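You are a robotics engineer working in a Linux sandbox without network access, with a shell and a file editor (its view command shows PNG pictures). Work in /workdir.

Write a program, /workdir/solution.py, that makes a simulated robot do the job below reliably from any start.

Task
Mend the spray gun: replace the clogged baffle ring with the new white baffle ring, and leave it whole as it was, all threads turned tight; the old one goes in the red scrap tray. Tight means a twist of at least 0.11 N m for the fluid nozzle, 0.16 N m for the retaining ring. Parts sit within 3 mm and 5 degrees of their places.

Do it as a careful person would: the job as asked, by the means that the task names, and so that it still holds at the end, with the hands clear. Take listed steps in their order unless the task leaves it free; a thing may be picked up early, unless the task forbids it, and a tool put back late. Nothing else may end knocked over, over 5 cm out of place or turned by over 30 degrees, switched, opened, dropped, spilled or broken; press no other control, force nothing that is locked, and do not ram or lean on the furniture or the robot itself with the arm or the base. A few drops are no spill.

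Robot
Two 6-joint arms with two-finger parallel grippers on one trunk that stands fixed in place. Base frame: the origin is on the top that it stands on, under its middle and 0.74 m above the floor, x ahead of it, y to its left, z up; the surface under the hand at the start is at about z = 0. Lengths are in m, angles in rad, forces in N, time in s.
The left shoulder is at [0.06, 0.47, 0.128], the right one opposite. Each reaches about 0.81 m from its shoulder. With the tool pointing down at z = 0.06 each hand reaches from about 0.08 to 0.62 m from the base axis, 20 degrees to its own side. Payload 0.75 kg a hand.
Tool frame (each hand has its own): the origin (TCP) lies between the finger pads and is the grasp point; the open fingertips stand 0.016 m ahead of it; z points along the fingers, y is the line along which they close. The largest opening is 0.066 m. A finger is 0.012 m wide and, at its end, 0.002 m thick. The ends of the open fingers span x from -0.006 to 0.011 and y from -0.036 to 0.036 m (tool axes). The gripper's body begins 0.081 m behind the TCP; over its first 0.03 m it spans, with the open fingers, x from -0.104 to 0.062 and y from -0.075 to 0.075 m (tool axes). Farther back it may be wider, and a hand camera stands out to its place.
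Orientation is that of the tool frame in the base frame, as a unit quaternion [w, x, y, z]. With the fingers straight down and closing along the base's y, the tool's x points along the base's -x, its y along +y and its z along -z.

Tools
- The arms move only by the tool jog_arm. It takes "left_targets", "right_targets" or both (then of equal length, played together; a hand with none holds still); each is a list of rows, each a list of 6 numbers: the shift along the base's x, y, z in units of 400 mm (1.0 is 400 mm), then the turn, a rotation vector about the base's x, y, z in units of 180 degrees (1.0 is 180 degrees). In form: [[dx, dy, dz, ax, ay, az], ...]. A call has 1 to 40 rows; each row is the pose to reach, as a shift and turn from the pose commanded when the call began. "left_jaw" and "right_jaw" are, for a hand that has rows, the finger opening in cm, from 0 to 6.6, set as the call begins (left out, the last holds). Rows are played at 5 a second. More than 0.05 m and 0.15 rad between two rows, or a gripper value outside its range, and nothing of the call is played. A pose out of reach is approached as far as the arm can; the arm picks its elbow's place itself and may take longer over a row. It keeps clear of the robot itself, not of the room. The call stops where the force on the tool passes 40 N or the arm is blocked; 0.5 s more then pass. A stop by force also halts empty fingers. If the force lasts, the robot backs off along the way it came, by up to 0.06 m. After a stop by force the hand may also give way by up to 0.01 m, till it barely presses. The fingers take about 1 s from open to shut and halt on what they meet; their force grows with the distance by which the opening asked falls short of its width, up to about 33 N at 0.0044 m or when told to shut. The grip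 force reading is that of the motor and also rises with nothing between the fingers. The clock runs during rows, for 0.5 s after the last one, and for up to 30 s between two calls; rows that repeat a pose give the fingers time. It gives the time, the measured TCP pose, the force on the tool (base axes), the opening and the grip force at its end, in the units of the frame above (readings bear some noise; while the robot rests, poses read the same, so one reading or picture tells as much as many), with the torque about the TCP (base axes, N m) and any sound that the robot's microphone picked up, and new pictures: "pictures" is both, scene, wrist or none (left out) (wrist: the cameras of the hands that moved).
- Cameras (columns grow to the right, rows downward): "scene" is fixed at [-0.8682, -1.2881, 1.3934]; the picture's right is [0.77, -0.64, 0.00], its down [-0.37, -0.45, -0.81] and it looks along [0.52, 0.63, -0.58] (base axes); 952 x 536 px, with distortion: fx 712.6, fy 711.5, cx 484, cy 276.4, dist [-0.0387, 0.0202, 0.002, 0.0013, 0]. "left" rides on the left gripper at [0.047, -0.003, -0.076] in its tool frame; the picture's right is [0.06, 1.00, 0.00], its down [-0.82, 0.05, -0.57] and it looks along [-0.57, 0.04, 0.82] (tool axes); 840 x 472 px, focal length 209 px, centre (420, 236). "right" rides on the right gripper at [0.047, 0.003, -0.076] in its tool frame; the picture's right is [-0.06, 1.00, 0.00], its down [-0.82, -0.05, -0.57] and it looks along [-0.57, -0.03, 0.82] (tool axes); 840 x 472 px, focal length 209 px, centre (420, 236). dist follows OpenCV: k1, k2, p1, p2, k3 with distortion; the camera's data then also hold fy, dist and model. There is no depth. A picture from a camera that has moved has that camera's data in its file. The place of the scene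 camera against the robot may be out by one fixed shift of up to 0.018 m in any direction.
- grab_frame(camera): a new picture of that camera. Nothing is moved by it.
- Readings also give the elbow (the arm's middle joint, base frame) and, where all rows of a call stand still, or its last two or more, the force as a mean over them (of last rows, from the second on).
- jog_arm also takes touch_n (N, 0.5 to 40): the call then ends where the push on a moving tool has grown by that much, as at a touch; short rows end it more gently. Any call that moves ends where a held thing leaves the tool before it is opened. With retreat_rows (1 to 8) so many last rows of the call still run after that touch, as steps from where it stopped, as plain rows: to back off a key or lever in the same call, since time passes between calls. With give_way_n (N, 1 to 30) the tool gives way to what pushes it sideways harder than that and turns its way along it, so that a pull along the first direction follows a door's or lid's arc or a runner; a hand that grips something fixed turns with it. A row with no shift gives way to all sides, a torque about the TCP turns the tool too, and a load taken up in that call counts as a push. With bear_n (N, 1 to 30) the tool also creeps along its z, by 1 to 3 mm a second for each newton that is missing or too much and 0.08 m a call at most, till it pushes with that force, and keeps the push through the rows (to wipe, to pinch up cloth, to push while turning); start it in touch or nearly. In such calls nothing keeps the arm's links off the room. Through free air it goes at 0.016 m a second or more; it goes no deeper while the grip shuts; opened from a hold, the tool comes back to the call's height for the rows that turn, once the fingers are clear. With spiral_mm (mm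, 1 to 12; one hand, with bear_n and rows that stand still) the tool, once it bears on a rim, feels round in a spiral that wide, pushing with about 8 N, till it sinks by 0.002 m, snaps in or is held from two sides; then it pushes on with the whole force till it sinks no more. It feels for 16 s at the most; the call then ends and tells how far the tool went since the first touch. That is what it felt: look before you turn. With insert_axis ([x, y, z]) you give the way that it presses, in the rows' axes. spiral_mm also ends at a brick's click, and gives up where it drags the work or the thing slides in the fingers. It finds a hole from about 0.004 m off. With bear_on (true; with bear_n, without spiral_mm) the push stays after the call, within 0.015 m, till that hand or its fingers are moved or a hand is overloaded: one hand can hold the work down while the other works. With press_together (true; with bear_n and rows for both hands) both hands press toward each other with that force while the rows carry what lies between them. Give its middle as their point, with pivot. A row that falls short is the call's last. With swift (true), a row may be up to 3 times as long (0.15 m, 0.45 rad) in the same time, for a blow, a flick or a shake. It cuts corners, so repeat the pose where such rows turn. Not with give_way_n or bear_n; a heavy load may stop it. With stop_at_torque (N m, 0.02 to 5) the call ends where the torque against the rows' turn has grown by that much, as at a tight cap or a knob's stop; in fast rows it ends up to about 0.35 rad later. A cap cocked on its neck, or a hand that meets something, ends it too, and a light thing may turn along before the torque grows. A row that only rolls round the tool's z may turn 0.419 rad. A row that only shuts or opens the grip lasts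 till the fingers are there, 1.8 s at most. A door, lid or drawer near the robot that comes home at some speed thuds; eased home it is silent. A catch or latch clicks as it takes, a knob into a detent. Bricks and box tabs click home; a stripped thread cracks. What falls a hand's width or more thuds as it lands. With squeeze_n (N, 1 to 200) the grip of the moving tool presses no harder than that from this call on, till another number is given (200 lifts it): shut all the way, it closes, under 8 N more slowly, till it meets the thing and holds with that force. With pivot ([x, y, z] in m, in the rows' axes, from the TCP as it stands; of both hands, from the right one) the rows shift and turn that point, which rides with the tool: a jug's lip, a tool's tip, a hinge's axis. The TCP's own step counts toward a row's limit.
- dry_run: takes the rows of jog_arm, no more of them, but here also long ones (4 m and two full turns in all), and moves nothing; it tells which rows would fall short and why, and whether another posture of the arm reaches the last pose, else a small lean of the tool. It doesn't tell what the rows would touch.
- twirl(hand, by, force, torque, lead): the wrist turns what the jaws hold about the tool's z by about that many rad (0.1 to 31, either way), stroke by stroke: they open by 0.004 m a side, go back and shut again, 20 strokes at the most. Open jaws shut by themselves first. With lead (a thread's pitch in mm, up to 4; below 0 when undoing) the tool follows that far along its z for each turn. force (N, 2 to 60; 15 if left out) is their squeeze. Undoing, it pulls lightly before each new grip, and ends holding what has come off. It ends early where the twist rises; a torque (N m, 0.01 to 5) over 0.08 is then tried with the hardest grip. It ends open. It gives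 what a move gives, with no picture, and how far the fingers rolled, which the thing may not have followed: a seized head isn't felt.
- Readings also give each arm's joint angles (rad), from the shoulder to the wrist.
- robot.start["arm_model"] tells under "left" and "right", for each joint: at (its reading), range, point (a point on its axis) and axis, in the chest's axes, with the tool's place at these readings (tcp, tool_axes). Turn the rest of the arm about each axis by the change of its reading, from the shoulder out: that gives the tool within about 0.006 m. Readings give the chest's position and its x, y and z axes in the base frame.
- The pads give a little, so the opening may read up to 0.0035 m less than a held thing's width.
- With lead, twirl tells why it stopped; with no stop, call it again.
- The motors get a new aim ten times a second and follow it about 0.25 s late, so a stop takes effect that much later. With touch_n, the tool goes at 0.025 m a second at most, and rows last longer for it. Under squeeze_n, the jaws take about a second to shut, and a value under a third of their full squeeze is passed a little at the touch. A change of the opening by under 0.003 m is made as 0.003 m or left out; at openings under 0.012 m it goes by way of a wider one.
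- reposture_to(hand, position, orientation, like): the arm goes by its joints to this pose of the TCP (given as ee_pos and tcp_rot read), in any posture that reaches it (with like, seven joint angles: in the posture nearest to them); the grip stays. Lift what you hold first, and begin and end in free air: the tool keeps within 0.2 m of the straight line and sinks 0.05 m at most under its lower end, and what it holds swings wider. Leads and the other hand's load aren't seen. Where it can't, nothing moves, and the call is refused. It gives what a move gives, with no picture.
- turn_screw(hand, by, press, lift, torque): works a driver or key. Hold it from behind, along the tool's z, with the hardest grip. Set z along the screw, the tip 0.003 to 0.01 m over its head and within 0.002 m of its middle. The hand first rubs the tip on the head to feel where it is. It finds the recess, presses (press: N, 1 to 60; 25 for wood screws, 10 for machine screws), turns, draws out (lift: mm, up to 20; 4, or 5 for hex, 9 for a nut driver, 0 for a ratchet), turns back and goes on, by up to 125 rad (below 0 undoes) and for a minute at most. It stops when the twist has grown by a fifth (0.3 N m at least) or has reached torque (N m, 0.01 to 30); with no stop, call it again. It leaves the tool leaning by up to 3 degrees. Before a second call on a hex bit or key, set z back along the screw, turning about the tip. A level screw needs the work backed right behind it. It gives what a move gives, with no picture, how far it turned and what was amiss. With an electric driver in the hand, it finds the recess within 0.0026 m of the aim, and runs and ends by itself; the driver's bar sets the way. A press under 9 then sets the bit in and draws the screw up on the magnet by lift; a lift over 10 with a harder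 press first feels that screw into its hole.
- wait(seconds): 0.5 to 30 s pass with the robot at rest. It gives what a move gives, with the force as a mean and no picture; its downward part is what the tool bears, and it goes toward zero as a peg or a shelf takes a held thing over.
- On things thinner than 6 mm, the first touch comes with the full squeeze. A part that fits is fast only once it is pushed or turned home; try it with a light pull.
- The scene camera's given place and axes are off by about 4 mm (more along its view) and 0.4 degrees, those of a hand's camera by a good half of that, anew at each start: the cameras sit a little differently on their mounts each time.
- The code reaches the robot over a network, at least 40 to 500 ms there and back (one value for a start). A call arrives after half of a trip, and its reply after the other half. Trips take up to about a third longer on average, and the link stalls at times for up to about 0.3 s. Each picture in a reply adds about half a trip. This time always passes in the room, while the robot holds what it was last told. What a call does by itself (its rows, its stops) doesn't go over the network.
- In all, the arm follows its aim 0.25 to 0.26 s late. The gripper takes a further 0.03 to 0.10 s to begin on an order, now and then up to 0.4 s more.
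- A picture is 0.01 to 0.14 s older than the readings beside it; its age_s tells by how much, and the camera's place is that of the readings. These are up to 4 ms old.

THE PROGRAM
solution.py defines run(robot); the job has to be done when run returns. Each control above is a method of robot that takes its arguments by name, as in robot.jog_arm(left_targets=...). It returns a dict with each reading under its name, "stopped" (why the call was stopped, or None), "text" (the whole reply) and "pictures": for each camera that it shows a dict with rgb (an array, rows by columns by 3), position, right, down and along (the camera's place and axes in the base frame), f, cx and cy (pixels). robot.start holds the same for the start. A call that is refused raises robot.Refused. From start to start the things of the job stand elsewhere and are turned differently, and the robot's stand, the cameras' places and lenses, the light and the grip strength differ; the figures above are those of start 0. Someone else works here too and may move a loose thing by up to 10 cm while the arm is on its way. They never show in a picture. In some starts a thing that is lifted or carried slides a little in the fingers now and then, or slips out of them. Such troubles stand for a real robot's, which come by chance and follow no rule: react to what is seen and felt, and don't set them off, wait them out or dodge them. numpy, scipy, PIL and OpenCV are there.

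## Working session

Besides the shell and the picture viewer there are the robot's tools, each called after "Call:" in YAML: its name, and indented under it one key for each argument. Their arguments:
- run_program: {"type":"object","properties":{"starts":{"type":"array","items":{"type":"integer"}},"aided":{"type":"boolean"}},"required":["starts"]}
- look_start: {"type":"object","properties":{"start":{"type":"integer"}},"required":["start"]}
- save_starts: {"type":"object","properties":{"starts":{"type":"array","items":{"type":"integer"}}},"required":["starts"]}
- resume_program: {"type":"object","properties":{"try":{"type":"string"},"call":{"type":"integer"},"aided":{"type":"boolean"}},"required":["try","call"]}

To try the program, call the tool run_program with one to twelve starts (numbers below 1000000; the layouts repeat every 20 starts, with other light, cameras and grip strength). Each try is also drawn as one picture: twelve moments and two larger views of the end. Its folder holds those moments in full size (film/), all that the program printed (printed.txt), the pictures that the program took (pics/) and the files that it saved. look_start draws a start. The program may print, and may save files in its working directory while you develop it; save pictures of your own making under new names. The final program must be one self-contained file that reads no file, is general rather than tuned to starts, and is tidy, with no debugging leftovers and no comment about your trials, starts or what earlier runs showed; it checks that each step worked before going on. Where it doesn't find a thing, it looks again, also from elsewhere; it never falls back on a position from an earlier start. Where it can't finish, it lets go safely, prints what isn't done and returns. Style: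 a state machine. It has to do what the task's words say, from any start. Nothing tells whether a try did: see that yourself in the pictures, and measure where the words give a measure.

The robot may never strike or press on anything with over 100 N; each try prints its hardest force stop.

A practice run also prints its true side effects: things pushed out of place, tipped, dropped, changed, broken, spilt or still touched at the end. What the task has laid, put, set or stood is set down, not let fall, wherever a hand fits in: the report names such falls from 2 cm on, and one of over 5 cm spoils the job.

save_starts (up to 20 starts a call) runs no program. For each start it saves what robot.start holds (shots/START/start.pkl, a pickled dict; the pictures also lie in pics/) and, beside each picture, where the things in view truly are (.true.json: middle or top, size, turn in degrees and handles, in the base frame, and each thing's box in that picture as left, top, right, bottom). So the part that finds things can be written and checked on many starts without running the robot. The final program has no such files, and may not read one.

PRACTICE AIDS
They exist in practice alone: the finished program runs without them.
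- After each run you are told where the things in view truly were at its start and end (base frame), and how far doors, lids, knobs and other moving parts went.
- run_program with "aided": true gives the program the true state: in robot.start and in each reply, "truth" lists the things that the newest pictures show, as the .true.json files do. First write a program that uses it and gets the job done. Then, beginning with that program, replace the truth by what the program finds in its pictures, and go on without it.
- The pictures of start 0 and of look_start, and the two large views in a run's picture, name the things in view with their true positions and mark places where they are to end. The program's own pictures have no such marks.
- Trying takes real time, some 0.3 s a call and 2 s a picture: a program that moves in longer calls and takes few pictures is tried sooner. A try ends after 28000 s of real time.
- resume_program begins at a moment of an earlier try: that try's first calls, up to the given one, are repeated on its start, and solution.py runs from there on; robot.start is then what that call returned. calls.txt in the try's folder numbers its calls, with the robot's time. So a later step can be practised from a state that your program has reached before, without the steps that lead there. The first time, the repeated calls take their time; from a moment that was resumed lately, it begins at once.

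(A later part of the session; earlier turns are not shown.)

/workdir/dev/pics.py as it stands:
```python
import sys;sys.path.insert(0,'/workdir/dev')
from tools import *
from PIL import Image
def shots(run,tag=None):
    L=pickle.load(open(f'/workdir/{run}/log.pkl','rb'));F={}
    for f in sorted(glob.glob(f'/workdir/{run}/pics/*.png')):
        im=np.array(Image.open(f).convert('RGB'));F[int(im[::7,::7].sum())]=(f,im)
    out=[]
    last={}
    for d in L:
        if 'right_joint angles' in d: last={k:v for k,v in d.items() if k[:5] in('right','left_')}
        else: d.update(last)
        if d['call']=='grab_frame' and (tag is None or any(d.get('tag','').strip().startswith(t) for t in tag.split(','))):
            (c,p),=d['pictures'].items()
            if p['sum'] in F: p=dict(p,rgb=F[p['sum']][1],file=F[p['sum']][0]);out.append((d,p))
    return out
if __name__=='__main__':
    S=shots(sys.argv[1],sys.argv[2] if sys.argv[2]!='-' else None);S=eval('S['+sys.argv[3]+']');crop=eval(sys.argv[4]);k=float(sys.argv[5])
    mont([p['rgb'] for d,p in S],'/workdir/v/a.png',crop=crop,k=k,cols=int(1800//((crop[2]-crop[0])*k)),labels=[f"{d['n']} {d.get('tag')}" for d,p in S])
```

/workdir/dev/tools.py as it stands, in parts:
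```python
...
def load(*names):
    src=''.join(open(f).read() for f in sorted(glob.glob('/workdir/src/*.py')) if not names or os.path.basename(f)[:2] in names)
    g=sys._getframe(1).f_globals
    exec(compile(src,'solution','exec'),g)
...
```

```bash
cd /workdir; cat src/60_job.py; cat dev/lay.hook; cat dev/t9.py; cat dev/ov2.py
```

```text
# --------------------------------------------------------------------- job

class Job(Workshop):
    """The steps of the job. Each first sees whether it is still needed, so it can be begun again."""

    CARRY_N, TURN_N = 25, 200           # squeeze
    CRAMPED = 6                         # crowding at which the hand would touch something
    STROKE = 2.6                        # the wrist rolls this far to either side of its middle

    def survey(self):
        for hand in self.hands:
            hand.anchor(Pose(downward(0), hand.read.t))
            hand.jaws(0.066)
        for hand in self.hands:
            if not any(hand.calibrate() for _ in itertools.chain([None], self.lookouts(hand))) and not hand.mounts:
                raise Trouble(f'the {hand.side} camera does not show its fingers')
            self.find_leaflet(hand)
        self.find(self.right, GUN)
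        self.find(self.right, BOARD)
        self.retire(self.left)
        self.find(self.left, TRAY)
        for part in (OLD_BAFFLE, NOZZLE, CAP, RING):
            self.note(part, GUN, self.on_gun(part.home))
        self.visit(self.right, BOARD, lambda: Pose(downward(0), self.bodies[BOARD].pose.t + UP * 0.2))
        self.find_leaflet(self.right)
        board = self.bodies[BOARD]
        self.right.glide(Pose(downward(0), board.pose.t + UP * 0.12))
        self.look(self.right, reaches=COARSE)
        view = self.right.view()
        ends = view.project(self.right.camera.inv()(board.pose([PIN, PIN * [-1, -1, 1]])))
        wood = view.sample(cv2.blur(view.material('wood'), (9, 9)), ends[None])[0]
        board.pose = board.pose @ Pose.upright(0, 0, 0, np.pi * wood.argmin())
        self.note(NEW_BAFFLE, BOARD, board.pose @ Pose(t=PIN))
        self.review(self.right)

    # -- grasping and setting down

    def grip(self, hand, part, squeeze):
        hand.jaws(0, squeeze)
        if not -2.8 * MM < hand.gap - part.width < 2 * MM:
            hand.jaws(part.width + 14 * MM)
            raise Trouble(f'the fingers did not shut on the {part.name}')

    def pick(self, hand, part, lean=None):
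        """Take a part from where it is and lift it clear. `lean` is given where the part is to go onto the gun."""
        def grasp(lift):
            return part.grasp(self.bodies[part].pose, heading, lean).shifted(UP * lift)

        place = self.places[part]
        if place is hand:
            return
        if place is GUN:
            heading, lean = self.visit_gun(hand, part)
        else:
            heading, lean = self.approach(hand, part, lean)
            self.visit(hand, place, lambda: self.vantage(grasp(0), place))
        hand.jaws(part.width + 16 * MM)
        if place is not GUN:
            hand.glide(grasp(0.06))
        if place is BENCH:
            self.sight(hand, BENCH)
            self.spot(hand, part, near=True)
        self.watch(hand, part, COARSE)
        if place is BENCH and self.crowding(grasp(0), part) > self.CRAMPED + 1:
            raise Trouble(f'the {part.name} does not lie as it seemed to')
        for lift in (22 * MM, 10 * MM, 0):
            hand.settle(grasp(lift), 2.5 if lift else 1.2)
            self.watch(hand, part)
        hand.settle(grasp(0))
        self.grip(hand, part, self.CARRY_N)
        hand.hold(part, self.bodies[part].pose)
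        self.places[part] = hand
        self.lift(hand, part)
        self.check_grip(hand, part)

    def lift(self, hand, part):
        """Raise the held part in small steps till it is clear of what it stood on."""
        start = hand.pose
        way = part.clear - (start @ hand.held.pose).t[2] if hand.station is GUN else 8 * MM
        for lift in np.arange(4 * MM, way + 6 * MM, 6 * MM):
            hand.trim(start.shifted(UP * lift))
            if hand.pose.t[2] < start.t[2] + lift - 10 * MM:
                self.release(hand, part)
                raise Trouble(f'the {part.name} is stuck')

    def vantage(self, tool, station):
        """The pose from which to come down to a tool pose. The board and the tray are best seen straight down."""
        if station is BENCH:
            return Pose(tool.R, [*tool.t[:2], self.CRUISE])
        return Pose(downward(tool.yaw), [*tool.t[:2], 0.2])

    def approach(self, hand, part, gun_lean):
        """The heading and lean for taking a part that lies about: clear of its neighbours, and such that
        it can then be put onto the gun or stood upright."""
        pose, place = self.bodies[part].pose, self.places[part]

        def cost(heading, lean):
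            tool = part.grasp(pose, heading, lean)
            inside, crowding = tool.inv() @ pose, self.crowding(tool, part)
            if place is BENCH and crowding > self.CRAMPED or hand.reach(self.vantage(tool, place)) is None:
                return np.inf
            total = crowding + self.ease(hand, tool) + 0.2 * abs(wrap(tool.yaw - 0.7))
            if gun_lean is None:
                total += 4 * abs(wrap(self.righting(inside, np.pi) - self.righting(inside))) + abs(lean + 0.2)
            elif part.period:
                total += self.placing(hand, part, inside)[0]
            return total

        leans = np.array([-37, -25, -12, 0, 15, 30, 45]) * DEG if gun_lean is None else [gun_lean]
        best, heading, lean = min((cost(heading, lean), heading, lean) for heading in HEADINGS for lean in leans)
        if best == np.inf:
            raise Trouble(f'there is no way to take the {part.name}')
        return heading, lean

    @staticmethod
    def righting(inside, limit=39 * DEG):
        """The lean of the tool, within a limit, at which a held part stands upright."""
        return np.clip(np.arctan2(-inside.R[0, 2], -inside.R[2, 2]), -limit, limit)

    def placing(self, hand, part, inside):
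        """The best of the turns that a held part may have on the gun, as (cost, turn)."""
        return min((self.strain_at_gun(hand, self.on_gun(part.clear + 0.015, yaw) @ inside.inv())
                    + bool(part.period and yaw), yaw) for yaw in np.arange(0, 2 * np.pi, part.period or 15 * DEG))

    def check_grip(self, hand, part):
        if abs(hand.gap - part.width) > 4 * MM:
            raise Trouble(f'the {part.name} is no longer between the fingers')
        self.bodies[part].pose = hand.pose @ hand.held.pose

    def release(self, hand, part):
        pose = hand.pose @ hand.held.pose
        hand.jaws(part.width + 14 * MM)
        hand.held = None
        if hand.station is GUN and part.rest < pose.t[2] < part.guided:
            pose.t[2] = (pose.t[2] + part.rest) / 2
        station = hand.station
        self.note(part, station, Pose.upright(*pose.t, pose.yaw) if station is GUN else part.settled(pose, station.floor))

    def free_spot(self, part, station):
        """A place in a station's frame with room for a part, as near to its usual one as may be."""
        spots = [step[3:] for step in grid([0, 0, 0, 0.085, 0.03, 0], [1, 1, 1, 0.017, 0.015, 1])] if station is BOARD else []
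        usual = np.array([part.spot, 0, 0])

        def cost(spot):
            return np.linalg.norm(spot - usual) + 20 * max(0, 10 * MM - self.clearance(part, self.bodies[station].pose(spot)))

        return min([usual] + spots, key=cost) + UP * station.floor

    def set_down(self, hand, part, station):
        """Lower the held part onto the floor of a station, as nearly upright as the hand can lean."""
        def over(lift, heading, most=np.pi):
            R = downward(heading, min(self.righting(hand.held.pose), most)) @ hand.held.pose.R
            return part.resting(R, self.bodies[station].pose(spot) + UP * lift) @ hand.held.pose.inv()

        def cost(heading):
            tool = over(0, heading)
            awkward = abs(np.cos(heading - self.bodies[TRAY].pose.yaw)) if station is TRAY else 0.2 * abs(wrap(heading - 0.7))
            return self.crowding(tool, part) + self.ease(hand, tool) + self.ease(hand, self.vantage(tool, station)) + awkward

        spot = self.free_spot(part, station)
        heading = min(HEADINGS, key=cost)
        self.visit(hand, station, lambda: self.vantage(over(0, heading), station))
        self.check_grip(hand, part)
        hand.glide(over(0.06, heading, 10 * DEG))
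        self.look(hand, reaches=COARSE)
        self.review(hand)
        if self.clearance(part, self.bodies[station].pose(spot)) < 3 * MM:
            raise Trouble(f'the place for the {part.name} is taken')
        hand.settle(over(0.015, heading), 3)
        self.look(hand)
        for lift in (8 * MM, 3 * MM):
            hand.trim(over(lift, heading))
        self.look(hand, reaches=FINE)
        hand.trim(over(-1.5 * MM, heading), learn=0)
        self.check_grip(hand, part)
        lean, askew = self.righting(hand.held.pose), hand.held.solids is not part.solids
        self.release(hand, part)
        hand.glide(hand.pose.shifted(UP * 0.04))
        if lean > 25 * DEG:
            hand.glide(Pose(downward(heading), self.middle(part) + UP * 0.06))
        if askew:
            self.look(hand, reaches=COARSE)
            self.spot(hand, part, near=True)
        self.watch(hand, part, COARSE)

    def put_away(self, part, station):
        """Bring a part into the tray, or to stand upright on the board, from wherever it is."""
        hand = self.left if station is TRAY else self.right
        for _ in range(4):
            if self.places[part] is None:
                self.seek(hand, part)
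            if self.places[part] is station and (station is TRAY or not part.posture(self.bodies[part].pose)):
                return
            self.pick(hand, part)
            self.set_down(hand, part, station)
        raise Trouble(f'the {part.name} does not stay upright')

    def fit(self, part):
        """Put a part onto the gun's head."""
        hand = self.right
        if self.places[part] is None:
            self.seek(hand, part)
        if self.places[part] is GUN and self.bodies[part].pose.t[2] < part.rest + 3 * MM:
            return
        self.put_away(part, BOARD)
        self.pick(hand, part, self.stance(hand, part)[1])
        yaw = self.placing(hand, part, hand.held.pose)[1]

        def over(z):
            return self.on_gun(z, yaw) @ hand.held.pose.inv()

        def height():
            return (hand.pose @ hand.held.pose).t[2]

        self.visit(hand, GUN, lambda: over(part.clear + 0.02))
        self.check_grip(hand, part)
        self.look(hand, reaches=COARSE)
        for _ in range(4):
            hand.settle(over(part.clear + 5 * MM), 2)
            self.look(hand)
            for _ in range(4):
                hand.settle(over(part.clear))
                self.look(hand, reaches=FINE)
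                if hand.miss(over(part.clear)) < 1.6:
                    break
            self.check_grip(hand, part)
            if hand.slid:
                raise Trouble(f'the {part.name} has slid in the fingers')
            catches = 0
            while height() > part.rest + MM and catches < 4:
                before = height()
                hand.trim(over(max(before - 4 * MM, part.rest - 2 * MM)), learn=0)
                self.look(hand, reaches=FINE)
                if height() > before - 1.5 * MM:
                    if height() < part.guided:
                        break
                    hand.stir(over(height() - 2 * MM), (1 + 0.5 * catches) * MM)
                    self.look(hand, reaches=FINE)
                catches = catches + 1 if height() > before - 1.5 * MM else 0
            if height() < part.guided:
                self.release(hand, part)
                self.watch(hand, part)
                if self.bodies[part].pose.t[2] > part.rest + 3 * MM:
                    raise Trouble(f'the {part.name} does not settle on the gun')
                return
            for z in np.arange(height() + 4 * MM, part.clear, 6 * MM):
                hand.trim(over(z))
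        raise Trouble(f'the {part.name} does not go onto the gun')

    # -- threads

    def turner(self, part):
        """Bring the hand that can stand straight over the gun to a threaded part."""
        pose = Pose(downward(0), self.on_gun(0.185).t)
        hand = min(self.hands, key=lambda hand: self.ease(hand, pose) + 0.3 * (hand is self.left))
        if hand.station is not GUN:
            self.visit_gun(hand, part)
        hand.jaws(part.width + 14 * MM)
        self.watch(hand, part, COARSE)
        return hand

    def take_hold(self, hand, part, tips, wrist):
        """Shut the fingers on a part on the gun, with their tips at a height, the wrist at an angle
        and the wrist's axis on the gun's."""
        def centred(lift=0.0):
            return Pose(downward(hand.pose.yaw), self.on_gun(tips + 16 * MM + lift).t)

        if hand.pose.t[2] > centred(0.015).t[2]:
            hand.glide(centred(0.012))
            self.watch(hand, part)
        hand.roll(wrist - hand.joints[5])
        self.watch(hand, part)
        for _ in range(3):
            hand.settle(centred())
            self.watch(hand, part, FINE)
            if hand.miss(centred()) < 1.8:
                break
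        if hand.miss(centred()) > 4:
            raise Trouble(f'the {hand.side} hand does not get around the {part.name}')
        self.grip(hand, part, self.TURN_N)

    def take_thread(self, hand, part, wrist):
        self.take_hold(hand, part, self.bodies[part].pose.t[2] + part.tip, wrist)

    def unscrew(self, part):
        """Turn a part till it has risen off its thread, and a little more."""
        if self.places[part] is not GUN:
            return
        hand = self.turner(part)
        for _ in range(9):
            before = self.bodies[part].pose.t[2]
            self.take_thread(hand, part, self.STROKE)
            hand.roll(-2 * self.STROKE)
            hand.jaws(part.width + 14 * MM)
            self.watch(hand, part)
            if part.rest - 2 * MM < self.bodies[part].pose.t[2] < before + 0.45 * MM:
                return
        raise Trouble(f'the {part.name} does not come loose')

    def tighten(self, part):
        """Screw a part down in short steps till the twist is well over what counts as tight."""
        hand, efforts = self.turner(part), []
        for _ in range(9):
            self.take_thread(hand, part, -self.STROKE)
            hand.roll(0.05, press=2 * MM)
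            twists = [0.0]
            while hand.joints[5] < self.STROKE and min(twists[-2:]) < 1.55 * part.tight:
                hand.roll(0.04 if twists[-1] > 0.045 else 0.13)
                efforts.append(hand.effort())
                twists.append(efforts[-1] - min(np.median(efforts), 0.06))
            hand.roll(-0.02)
            hand.jaws(part.width + 14 * MM)
            self.watch(hand, part)
            if np.sort(twists)[-3:].mean() > 1.3 * part.tight:
                if self.bodies[part].pose.t[2] > part.home + 2.5 * MM:
                    raise Trouble(f'the {part.name} binds before it is home')
                return
        raise Trouble(f'the {part.name} does not get tight')

    def askew(self, part):
        return wrap(self.bodies[part].pose.yaw - self.bodies[GUN].pose.yaw, part.period)

    def align(self, part):
        """Turn a part that lies loose on the gun till it stands as the head had it."""
        hand = next((hand for hand in self.hands if hand.station is GUN), None) or self.turner(part)
        for _ in range(5):
            self.watch(hand, part)
            if abs(self.askew(part)) < 2 * DEG:
                return
            tips = part.home + part.tip
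            if self.places[RING] is GUN:
                tips = self.bodies[RING].pose.t[2] + RING.height + 4 * MM
            hand = self.turner(RING if self.places[RING] is GUN else part)
            self.take_hold(hand, part, tips, np.clip(hand.joints[5], -2.4, 2.4))
            hand.roll(self.askew(part))
            hand.jaws(RING.width + 14 * MM)
        raise Trouble(f'the {part.name} does not stay straight')

    def loosen(self, part):
        hand = self.turner(part)
        self.take_thread(hand, part, self.STROKE)
        hand.roll(-np.pi)
        hand.jaws(part.width + 14 * MM)

    def check_cap(self):
        self.watch(self.turner(RING), CAP)
        if abs(self.askew(CAP)) > 4 * DEG:
            raise Trouble(f'the {CAP.name} has turned along with the ring')

    def finish(self):
        for hand in self.hands:
            self.retire(hand)

    def recover(self):
        """Get the hands free, and note what they no longer hold."""
        for hand in self.hands:
            hand.play([hand.aim])
            for part in self.parts_at(hand):
                pose = hand.pose @ hand.held.pose
                if abs(hand.gap - part.width) > 4 * MM:
                    hand.held = None
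                    self.note(part, None, pose)
                elif hand.station is GUN and pose.t[2] < part.guided:
                    self.release(hand, part)
                else:
                    self.lift(hand, part)
            if not hand.held:
                hand.jaws(min(0.066, hand.gap + 14 * MM))
            self.rise(hand)
            if hand.adrift:
                hand.anchor(hand.read)
            hand.switch(None)


# name: (step, its arguments, the next state, the state to go back to after trouble)
STATES = {
    'find the things': (Job.survey, (), 'unscrew the ring', 'find the things'),
    'unscrew the ring': (Job.unscrew, (RING,), 'take off the ring', 'unscrew the ring'),
    'take off the ring': (Job.put_away, (RING, BOARD), 'take off the cap', 'unscrew the ring'),
    'take off the cap': (Job.put_away, (CAP, BOARD), 'unscrew the nozzle', 'take off the cap'),
    'unscrew the nozzle': (Job.unscrew, (NOZZLE,), 'take off the nozzle', 'unscrew the nozzle'),
    'take off the nozzle': (Job.put_away, (NOZZLE, BOARD), 'scrap the old baffle', 'unscrew the nozzle'),
    'scrap the old baffle': (Job.put_away, (OLD_BAFFLE, TRAY), 'fit the new baffle', 'scrap the old baffle'),
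    'fit the new baffle': (Job.fit, (NEW_BAFFLE,), 'align the new baffle', 'fit the new baffle'),
    'align the new baffle': (Job.align, (NEW_BAFFLE,), 'fit the nozzle', 'fit the new baffle'),
    'fit the nozzle': (Job.fit, (NOZZLE,), 'tighten the nozzle', 'fit the nozzle'),
    'tighten the nozzle': (Job.tighten, (NOZZLE,), 'fit the cap', 'fit the nozzle'),
    'fit the cap': (Job.fit, (CAP,), 'fit the ring', 'fit the cap'),
    'fit the ring': (Job.fit, (RING,), 'align the cap', 'fit the ring'),
    'align the cap': (Job.align, (CAP,), 'tighten the ring', 'fit the ring'),
    'tighten the ring': (Job.tighten, (RING,), 'check the cap', 'fit the ring'),
    'check the cap': (Job.check_cap, (), 'clear the hands', 'loosen the ring'),
    'loosen the ring': (Job.loosen, (RING,), 'align the cap', 'loosen the ring'),
    'clear the hands': (Job.finish, (), None, 'clear the hands'),
}
def lay(job,part,rng,xy=None):
    h=job.right;job.put_away(part,BOARD);job.pick(h,part,-37*DEG);job.rise(h)
    for _ in range(3000):
        p=np.r_[rng.uniform(.1,.36),rng.uniform(-.42,.0),.05];T=Pose(downward(rng.uniform(-180,180)*DEG,LEAN*DEG),p)
        if job.ease(h,T)<.5 and job.ease(h,Pose(T.R,[*p[:2],.235]))<3 and not job.crowding(T,part) and job.clearance(part,p)>.02 and not job.crowding(Pose(downward(T.yaw),p),part): break
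    h.glide(Pose(T.R,[*p[:2],.235]));h.glide(T);h.switch(BENCH);h.jaws(.066)
    h.held=None;job.note(part,None,Pose(t=p+np.r_[rng.normal(size=2)*.05,0]));job.rise(h);return p
def tr(part): return REC.truth.get(_TN.get(part.name,part.name))
def HOOK(job,state):
    rng=np.random.default_rng(SEED);h=job.right;out=[]
    job.rise(h);h.glide(Pose(downward(0),[.28,-.12,.3]));job.find_leaflet(h);trace('leaflet',len(job.leaflet),job.leaflet.min(axis=0)*1000 if len(job.leaflet) else '')
    for part in PARTS:
        try: p=lay(job,part,rng)
        except Trouble as e: out.append(f'skip {REC.n} {part.name} {e}');job.recover();job.recover();continue
        trace('== laid',part.name,p*1000);n=REC.n;T=[]
        for _ in range(4):
            try: job.put_away(part,BOARD);break
            except Trouble as e:
                trace('TROUBLE',e);T.append(f'{REC.n} {str(e)[:90]}')
                try: job.recover()
                except Trouble as e: trace('TROUBLE in recover',e)
        t=tr(part);out.append(f"{part.name} {n}-{REC.n} laid {p*1000} now {np.array(t['centre'])*1000} tilt {t['tilt']} {T}")
    NOTES[:]=out;print('\n'.join(out));NOTES.clear()
    raise ValueError
# t9.py RUN mark 'PART,PART' n... : offline spot test
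import sys;sys.path.insert(0,'/workdir/dev')
from pics import *
import time
G=globals()
for f in sorted(glob.glob('/workdir/src/[1-6]*'))+['/workdir/dev/h2.py']: exec(open(f).read(),G)
run_=glob.glob(f'/workdir/runs/{sys.argv[1]}*')[0][9:]
S=[(d,p) for d,p in shots(run_) if 'fit' in d]
class Fake:
    n=0;truth={};pic={}
    def grab_frame(s,camera): return {'pictures':{camera:s.p}}
REC=Fake()
marks=pickle.load(open(f'/workdir/{run_}/marks.pkl','rb'))
job,_=undump(marks[max(k for k in marks if k<=int(sys.argv[2]))])
job.bodies[BENCH]=Body([],Pose())
def restore(d):
    side=list(d['pictures'])[0];h=getattr(job,side);h.robot=REC;h.take(d)
    h.error=h.bearing=Pose(*d['fit'][:2]).twist_from(h.read);h.mount=Pose(*d['fit'][2:]);h.held=None;h.station=BENCH
    if 0: pass
    return h
_f=View.fit;FITS=[]
def f2(self,*x,**k):
    r=_f(self,*x,**k);b=x[3][0];FITS.append(b);return r
View.fit=f2
ims=[];lab=[];T={}
for d,p in S:
    T.update({t['name']:dict(t,n=d['n']) for t in d.get('truth') or [] if 'centre' in t})
    if d['n'] in map(int,sys.argv[4:]):
        REC.n=d['n'];REC.p=p;REC.pic={};REC.truth=T
        h=restore(d);e=h.error.copy();job.sight(h,BENCH)
        for name in sys.argv[3].split(','):
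            part=eval(name)
            for q in (CAP,NOZZLE,NEW_BAFFLE,RING):
                t=T.get(_TN.get(q.name,q.name));c=np.array(t['centre']);job.note(q,BENCH if q is not part else None,q.resting(rot(UP*(t['yaw']+90)*DEG)@rot([0,t['tilt']*DEG,0]),np.r_[c[:2],job.support(c)[1]]))
            FITS.clear();t0=time.process_time();ok=job.spot(h,part);t=T[_TN.get(part.name,part.name)];c=np.array(t['centre'])
            def show(b): return f'{np.linalg.norm((b.pose(part.middle)-c)[:2])/MM:.0f}mm t{b.pose.tilt/DEG:.0f} {b.support:.0f}/{b.edges:.0f}'
            F=sorted(FITS,key=lambda b:0.4*b.edges-b.support);near=[b for b in F if np.linalg.norm((b.pose(part.middle)-c)[:2])<.015];far=[b for b in F if b not in near]
            off=np.linalg.norm((c-(h.camera.t+h.pose.t)/2)[:2])
            P=job.bodies[part].pose
            print(d['n'],f'z{h.pose.t[2]/MM:.0f} off{off/MM:.0f}',name,ok,f'{np.linalg.norm((job.middle(part)-c)[:2])/MM:.0f} a{np.arctan2(P.R[1,2],P.R[0,2])/DEG:.0f}' if ok else '','| near',[show(b) for b in near[:2]],'far',[show(b) for b in far[:1]],'%.0fs'%(time.process_time()-t0))
            if ok:
                v=h.view();u=v.project(h.camera.inv()(job.middle(part))).astype(int);u=np.clip(u,50,[790,422]);ims.append(draw(v,h.camera,[job.bodies[part]],crop=(u[0]-50,u[1]-50,u[0]+50,u[1]+50),k=3));lab.append(f"{d['n']} {name}")
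if ims: mont(ims,'/workdir/v/a.png',cols=6,labels=lab)
import sys;sys.path.insert(0,'/workdir/dev')
from pics import *
load('10','20','30')
# ov2.py RUN n0 n1 [crop] [k]
run=glob.glob(f'/workdir/runs/{sys.argv[1]}*')[0][9:];ns=eval(sys.argv[2])
crop=eval(sys.argv[3]) if len(sys.argv)>3 else (200,0,640,280);k=int(sys.argv[4]) if len(sys.argv)>4 else 2
ims=[];lab=[]
for d,p in shots(run):
    if d['n'] not in ns: continue
    v=View(p)
    if 'fit' in d and len(sys.argv)<6:
        W=Pose(*d['fit'][:2]);M=Pose(*d['fit'][2:]);v.cover_fingers(M,d['gap'])
        B=[eval(n).body(Pose(R,t)) if isinstance(eval(n),Part) else Body(eval(n).solids,Pose(R,t)) for n,R,t in d['bodies']]
        B+=[Body(NECK if len(d['bodies'])==1 else POST,Pose(R,t)) for n,R,t in d['bodies'] if n=='GUN']
        if d['held']: B.append(Body(eval(d["held"][0]).shape if d.get('shape') else eval(d['held'][0]).solids,W@Pose(*d['held'][1:])))
        ims.append(draw(v,W@M,B,crop=crop,k=k))
    else: ims.append(draw(v,Pose(),[],crop=crop,k=k))
    lab.append(f"{d['n']} {d.get('tag')}")
mont(ims,'/workdir/v/a.png',cols=max(1,1800//((crop[2]-crop[0])*k)),labels=lab)
```

```bash
cd /workdir; ls runs | tail -20; python3 - <<'E'
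import pickle,glob,numpy as np
for r in sorted(glob.glob('runs/031*'))[:8]+glob.glob('runs/037*'):
    L=pickle.load(open(r+'/log.pkl','rb'))
    out=[]
    for side in('right','left'):
        F=np.array([d[side+'_wrist_force'] for d in L if d['call']=='jog_arm' and side+'_targets' in d['args']])
        if len(F): out.append(np.percentile(F[:,2],[0,1,10,50,90,99,100]).round(0))
    print(r,*out)
E
```

```text
030_start15
030_start2
030_start3
030_start4
030_start6
030_start7
031_start1
031_start10
031_start11
031_start15
031_start3
031_start5
031_start6
031_start8
032_start5
033_start5
034_start5
035_start5
036_start5
037_start3
runs/031_start1 [-9. -7. -4.  0.  4.  8.  9.] [-8. -8. -5. -2.  3.  5.  6.]
runs/031_start10 [-6. -6. -4. -0.  3.  5.  8.] [-6. -6. -5. -1.  3.  5.  5.]
runs/031_start11 [-9. -7. -3.  0.  5.  8. 10.] [-5. -5. -4. -1.  3.  5.  6.]
runs/031_start15 [-10. -10.  -9.  -6.   0.   5.   6.] [-3. -3. -2.  0.  2.  6.  7.]
runs/031_start3 [-10.  -8.  -5.   0.   6.  10.  11.] [-7. -5. -2.  0.  4.  7. 10.]
runs/031_start5 [-7. -5. -3.  0.  4.  7.  9.] [-5. -5. -4. -0.  4.  7.  7.]
runs/031_start6 [-8. -8. -6. -1.  5.  9.  9.] [-8. -8. -3.  1. 21. 31. 34.]
runs/031_start8 [-7. -6. -3.  0.  4.  6.  8.] [-7. -7. -4. -0.  4.  6.  6.]
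runs/037_start3 [-7. -6. -3. -1.  3. 27. 32.] [-2. -2. -1. -0.  0.  1.  1.]
```

```bash
cd /workdir; sed -n 1,200p runs/037_start3/trace.txt | cut -c1-170 | head -70
```

```text
 276 == scrap the old baffle
 279 leaflet 494 [ 340. -240.]
 281 r sight parts board True [ 250.6 -246.5] -76 err[-0.1  0.8 -0.   0.   0.   0.2] rel[-29.7   5.8 204. ] h90 
 284 r look16 True rel[-32.2   5.3  83.9] h90 BOA52/52 NOZ19/57 | nozzle[-26.3   1.4   7.9] true [ 244. -229.] z8 y-1 t0
 288 r look8 True rel[-35.1   3.4  47. ] h89 BOA47/47 NOZ21/58 | nozzle[-26.2   1.6   7.9] true [ 244. -229.] z8 y-1 t0
 290 r look8 True rel[-35.3   3.5  33.6] h90 BOA43/43 NOZ27/59 | nozzle[-21.9   0.4   7.9] true [ 244. -229.] z8 y-1 t0
 294 r look8 True rel[-29.8   2.4  25.6] h90 BOA39/39 NOZ35/58 | nozzle[-21.8   0.4   8. ] true [ 244. -229.] z8 y-1 t0
 301 grip fluid nozzle 18.7
 308 == laid fluid nozzle [ 129.6 -255.7   50. ]
 312 r sight parts board True [ 244.2 -235.9] -76 err[-0.6 -0.1  0.   0.   0.  -1.8] rel[ 116.1 -288.1   97.4] h-0 
 313 r spot fluid nozzle False [ 115.5 -289.1   58. ] t0 a0 true [  92. -255.] z-9 y81 t120 rel[ 116.1 -288.1   97.4] h-0 NOZ1/22
 317 r sight parts board True [ 236.7 -238.4] -76 err[-0.6  0.5  0.   0.   0.   0.4] rel[ 114.8 -390.2  163. ] h-0 
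 318 r spot fluid nozzle True [  79.5 -264.     8. ] t0 a0 true [  92. -255.] z-9 y81 t120 rel[ 114.8 -390.2  163. ] h-0 NOZ19/41
 322 r sight parts board True [ 244.9 -231.4] -76 err[-0.9  0.4 -0.   0.   0.  -0.9] rel[  79.1 -264.7   96.2] h90 
 323 r spot fluid nozzle True [  88.6 -255.1    8. ] t0 a0 true [  92. -255.] z-9 y81 t120 rel[  79.1 -264.7   96.2] h90 NOZ14/41
 326 r sight parts board True [ 258.6 -233.6] -76 err[-1.2 -2.4 -0.   0.   0.  -4.9] rel[  93.5 -251.5  230.5] h45 
 329 r sight parts board True [ 248.  -236.2] -75 err[-1.9 -1.6  0.   0.   0.  -4.6] rel[  90.8 -254.2   79.5] h45 
 330 r spot fluid nozzle False [  88.6 -255.1    8. ] t0 a0 true [  92. -255.] z-9 y81 t120 rel[  90.8 -254.2   79.5] h45 NOZ11/41
 331 r look16 True rel[  95.6 -257.2   90.5] h45 NOZ20/59 | nozzle[  86.8 -252.4   -0. ] true [  92. -255.] z-9 y81 t120
 334 r look8 True rel[  90.3 -248.7   42.6] h45 NOZ20/61 | nozzle[  92.4 -251.2   -0. ] true [  92. -255.] z-9 y81 t120
 337 r look8 True rel[  97.2 -247.9   27.5] h45 NOZ23/59 | nozzle[  92.7 -254.5   -0. ] true [  92. -255.] z-9 y81 t120
 342 TROUBLE the right arm was stopped: stopped in row 5 (right hand): the force on the tool passed its limit at 40 N (the readings are from after the stop); the commande
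 350 r sight parts board True [ 255.9 -230.5] -76 err[-0.5 -1.8  0.   0.   0.  -3.9] rel[  92.9 -246.9  219. ] h44 
 353 r sight parts board True [ 247.9 -235.3] -75 err[-1.7 -1.3  0.   0.   0.  -3.4] rel[  96.1 -252.2   75.7] h45 
 354 r spot fluid nozzle False [  92.7 -254.5    8. ] t0 a0 true [  92. -255.] z-9 y81 t120 rel[  96.1 -252.2   75.7] h45 NOZ13/41
 355 r look16 True rel[  98.4 -253.1   81.1] h45 NOZ19/58 | nozzle[  87.1 -251.4   -0.1] true [  92. -255.] z-9 y81 t120
 358 r look8 True rel[  91.1 -248.4   41.5] h44 NOZ18/60 | nozzle[  88.9 -250.4   -0.1] true [  92. -255.] z-9 y81 t120
 360 r look8 True rel[  92.  -246.8   26.9] h45 NOZ18/59 | nozzle[  88.9 -253.6   -0.1] true [  92. -255.] z-9 y81 t120
 363 r look8 False rel[  92.9 -250.    20.6] h45 NOZ13/59 | nozzle[  88.9 -253.6   -0.1] true [  92. -255.] z-9 y81 t120
 364 r look16 True rel[  92.9 -250.4   21.3] h45 NOZ21/58 | nozzle[  89.4 -253.5   -0.1] true [  92. -255.] z-9 y81 t120
 372 grip fluid nozzle 32.4
 372 TROUBLE the fingers did not shut on the fluid nozzle
 379 r sight parts board True [ 257.4 -233.4] -76 err[-0.9 -1.9 -0.   0.   0.  -4.8] rel[  90.9 -248.6  228.3] h45 
 382 r sight parts board True [ 247.9 -235.6] -75 err[-1.8 -1.4  0.   0.   0.  -4. ] rel[  93.9 -251.9   77.1] h45 
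 383 r spot fluid nozzle False [  89.4 -253.5    7.9] t0 a0 true [  93. -258.] z-8 y88 t119 rel[  93.9 -251.9   77.1] h45 NOZ17/40
 384 r look16 True rel[  98.4 -253.3   82.3] h45 NOZ26/58 | nozzle[  88.1 -254.9   -0.1] true [  93. -258.] z-8 y88 t119
 387 r look8 True rel[  92.  -250.9   42. ] h45 NOZ22/60 | nozzle[  91.5 -253.8   -0.1] true [  93. -258.] z-8 y88 t119
 391 r look8 True rel[  94.9 -249.6   28.1] h45 NOZ27/59 | nozzle[  93.  -254.8   -0.1] true [  93. -258.] z-8 y88 t119
 397 r look8 True rel[  97.1 -251.4   20.2] h45 NOZ22/59 | nozzle[  92.8 -258.1   -0.1] true [  93. -258.] z-8 y88 t119
 403 grip fluid nozzle 32.0
 403 TROUBLE the fingers did not shut on the fluid nozzle
 410 r sight parts board True [ 256.8 -233.1] -76 err[-1.  -1.9 -0.   0.   0.  -4.9] rel[  91.4 -254.3  229.4] h45 
 413 r sight parts board True [ 247.3 -236.2] -75 err[-1.8 -1.4  0.   0.   0.  -3.8] rel[  96.  -256.6   78.4] h45 
 414 r spot fluid nozzle True [  91.2 -256.5    8. ] t0 a0 true [  96. -259.] z-8 y89 t119 rel[  96.  -256.6   78.4] h45 NOZ12/41
 415 r look16 True rel[ 100.3 -256.2   83.3] h45 NOZ30/58 | nozzle[  90.9 -256.5   -0. ] true [  96. -259.] z-8 y89 t119
 417 r look8 True rel[  94.1 -252.5   42. ] h45 NOZ22/60 | nozzle[  95.1 -254.    -0. ] true [  96. -259.] z-8 y89 t119
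 420 r look8 True rel[  99.3 -249.5   27.8] h45 NOZ29/60 | nozzle[  96.9 -254.5   -0. ] true [  96. -259.] z-8 y89 t119
 423 r look8 True rel[ 100.7 -250.8   18.3] h45 NOZ27/59 | nozzle[  96.6 -254.6   -0. ] true [  96. -259.] z-8 y89 t119
 428 grip fluid nozzle 33.1
 428 TROUBLE the fingers did not shut on the fluid nozzle
 435 r sight parts board True [ 244.5 -252.6] -76 err[-0.2 -0.1  0.   0.   0.   0.3] rel[ 75.3  12.1 199. ] h-30 
 438 r look16 True rel[89.4 13.3 87.4] h-29 BOA67/69 RIN96/96 | ring[82.3  1.2  7.6] true [ 262. -332.] z8 y-66 t0
 441 r look8 True rel[89.6  7.9 48.2] h-30 BOA54/56 RIN96/96 | ring[82.4  1.5  7.7] true [ 262. -332.] z8 y-66 t0
 448 r look8 True rel[88.6  7.8 37.8] h-28 BOA49/51 RIN96/96 | ring[82.4  1.5  7.7] true [ 262. -332.] z8 y-66 t0
 450 r look8 True rel[88.6  8.1 27.6] h-28 BOA44/46 RIN96/96 | ring[82.4  1.4  7.8] true [ 262. -332.] z8 y-66 t0
 451 grip retaining ring 46.1
 458 == laid retaining ring [ 211.4 -101.3   50. ]
 462 r sight spray gun True [209.8  16.9] -106 err[-4.5  1.2 -0.2  0.   0.   6.8] rel[276.8 -66.  104.1] h-0 
 463 r spot retaining ring True [ 206.7 -102.2   23.4] t90 a-48 true [213. -89.] z-6 y41 t90 rel[276.8 -66.  104.1] h-0 RIN3/23
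 467 r sight spray gun False [209.8  16.9] -106 err[-4.5  1.2 -0.   0.   0.   6.8] rel[ 207.4 -104.4   99.3] h135 
 468 r spot retaining ring True [209.5 -88.4  23.4] t90 a136 true [213. -89.] z-6 y41 t90 rel[ 207.4 -104.4   99.3] h135 RIN9/65
 471 r sight spray gun True [204.5  17.1] -106 err[-3.5  1.7  0.   0.   0.   3.2] rel[211.5 -88.8 231.4] h-44 
 474 r sight spray gun False [204.5  17.1] -106 err[-3.5  1.7  0.   0.   0.   3.2] rel[211.3 -91.2  89. ] h-44 
 475 r spot retaining ring True [210.7 -89.2  23.4] t90 a-44 true [213. -89.] z-6 y41 t90 rel[211.3 -91.2  89. ] h-44 RIN4/69
 476 r look16 True rel[212.5 -91.2  89.1] h-44 RIN77/82 | ring[203.4 -81.8  23.4] true [213. -89.] z-6 y41 t90
 478 r look8 True rel[212.1 -91.3  49. ] h-44 RIN74/87 | ring[204.2 -80.3  23.4] true [213. -89.] z-6 y41 t90
 480 r look8 True rel[214.  -89.1  36. ] h-43 RIN68/88 | ring[204.  -79.3  23.4] true [213. -89.] z-6 y41 t90
 485 r look8 True rel[213.4 -88.1  28.1] h-43 RIN62/89 | ring[204.4 -79.6  23.4] true [213. -89.] z-6 y41 t90
 492 grip retaining ring 44.6
 497 r sight parts board True [ 235.9 -255. ] -76 err[-1.4  2.5  0.   0.   0.   0.4] rel[ 85.5   3.7 201. ] h104  | held[ 98.2   3.8 194.7] tl[-57.3   0.4] in[12.8 -0.   
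```

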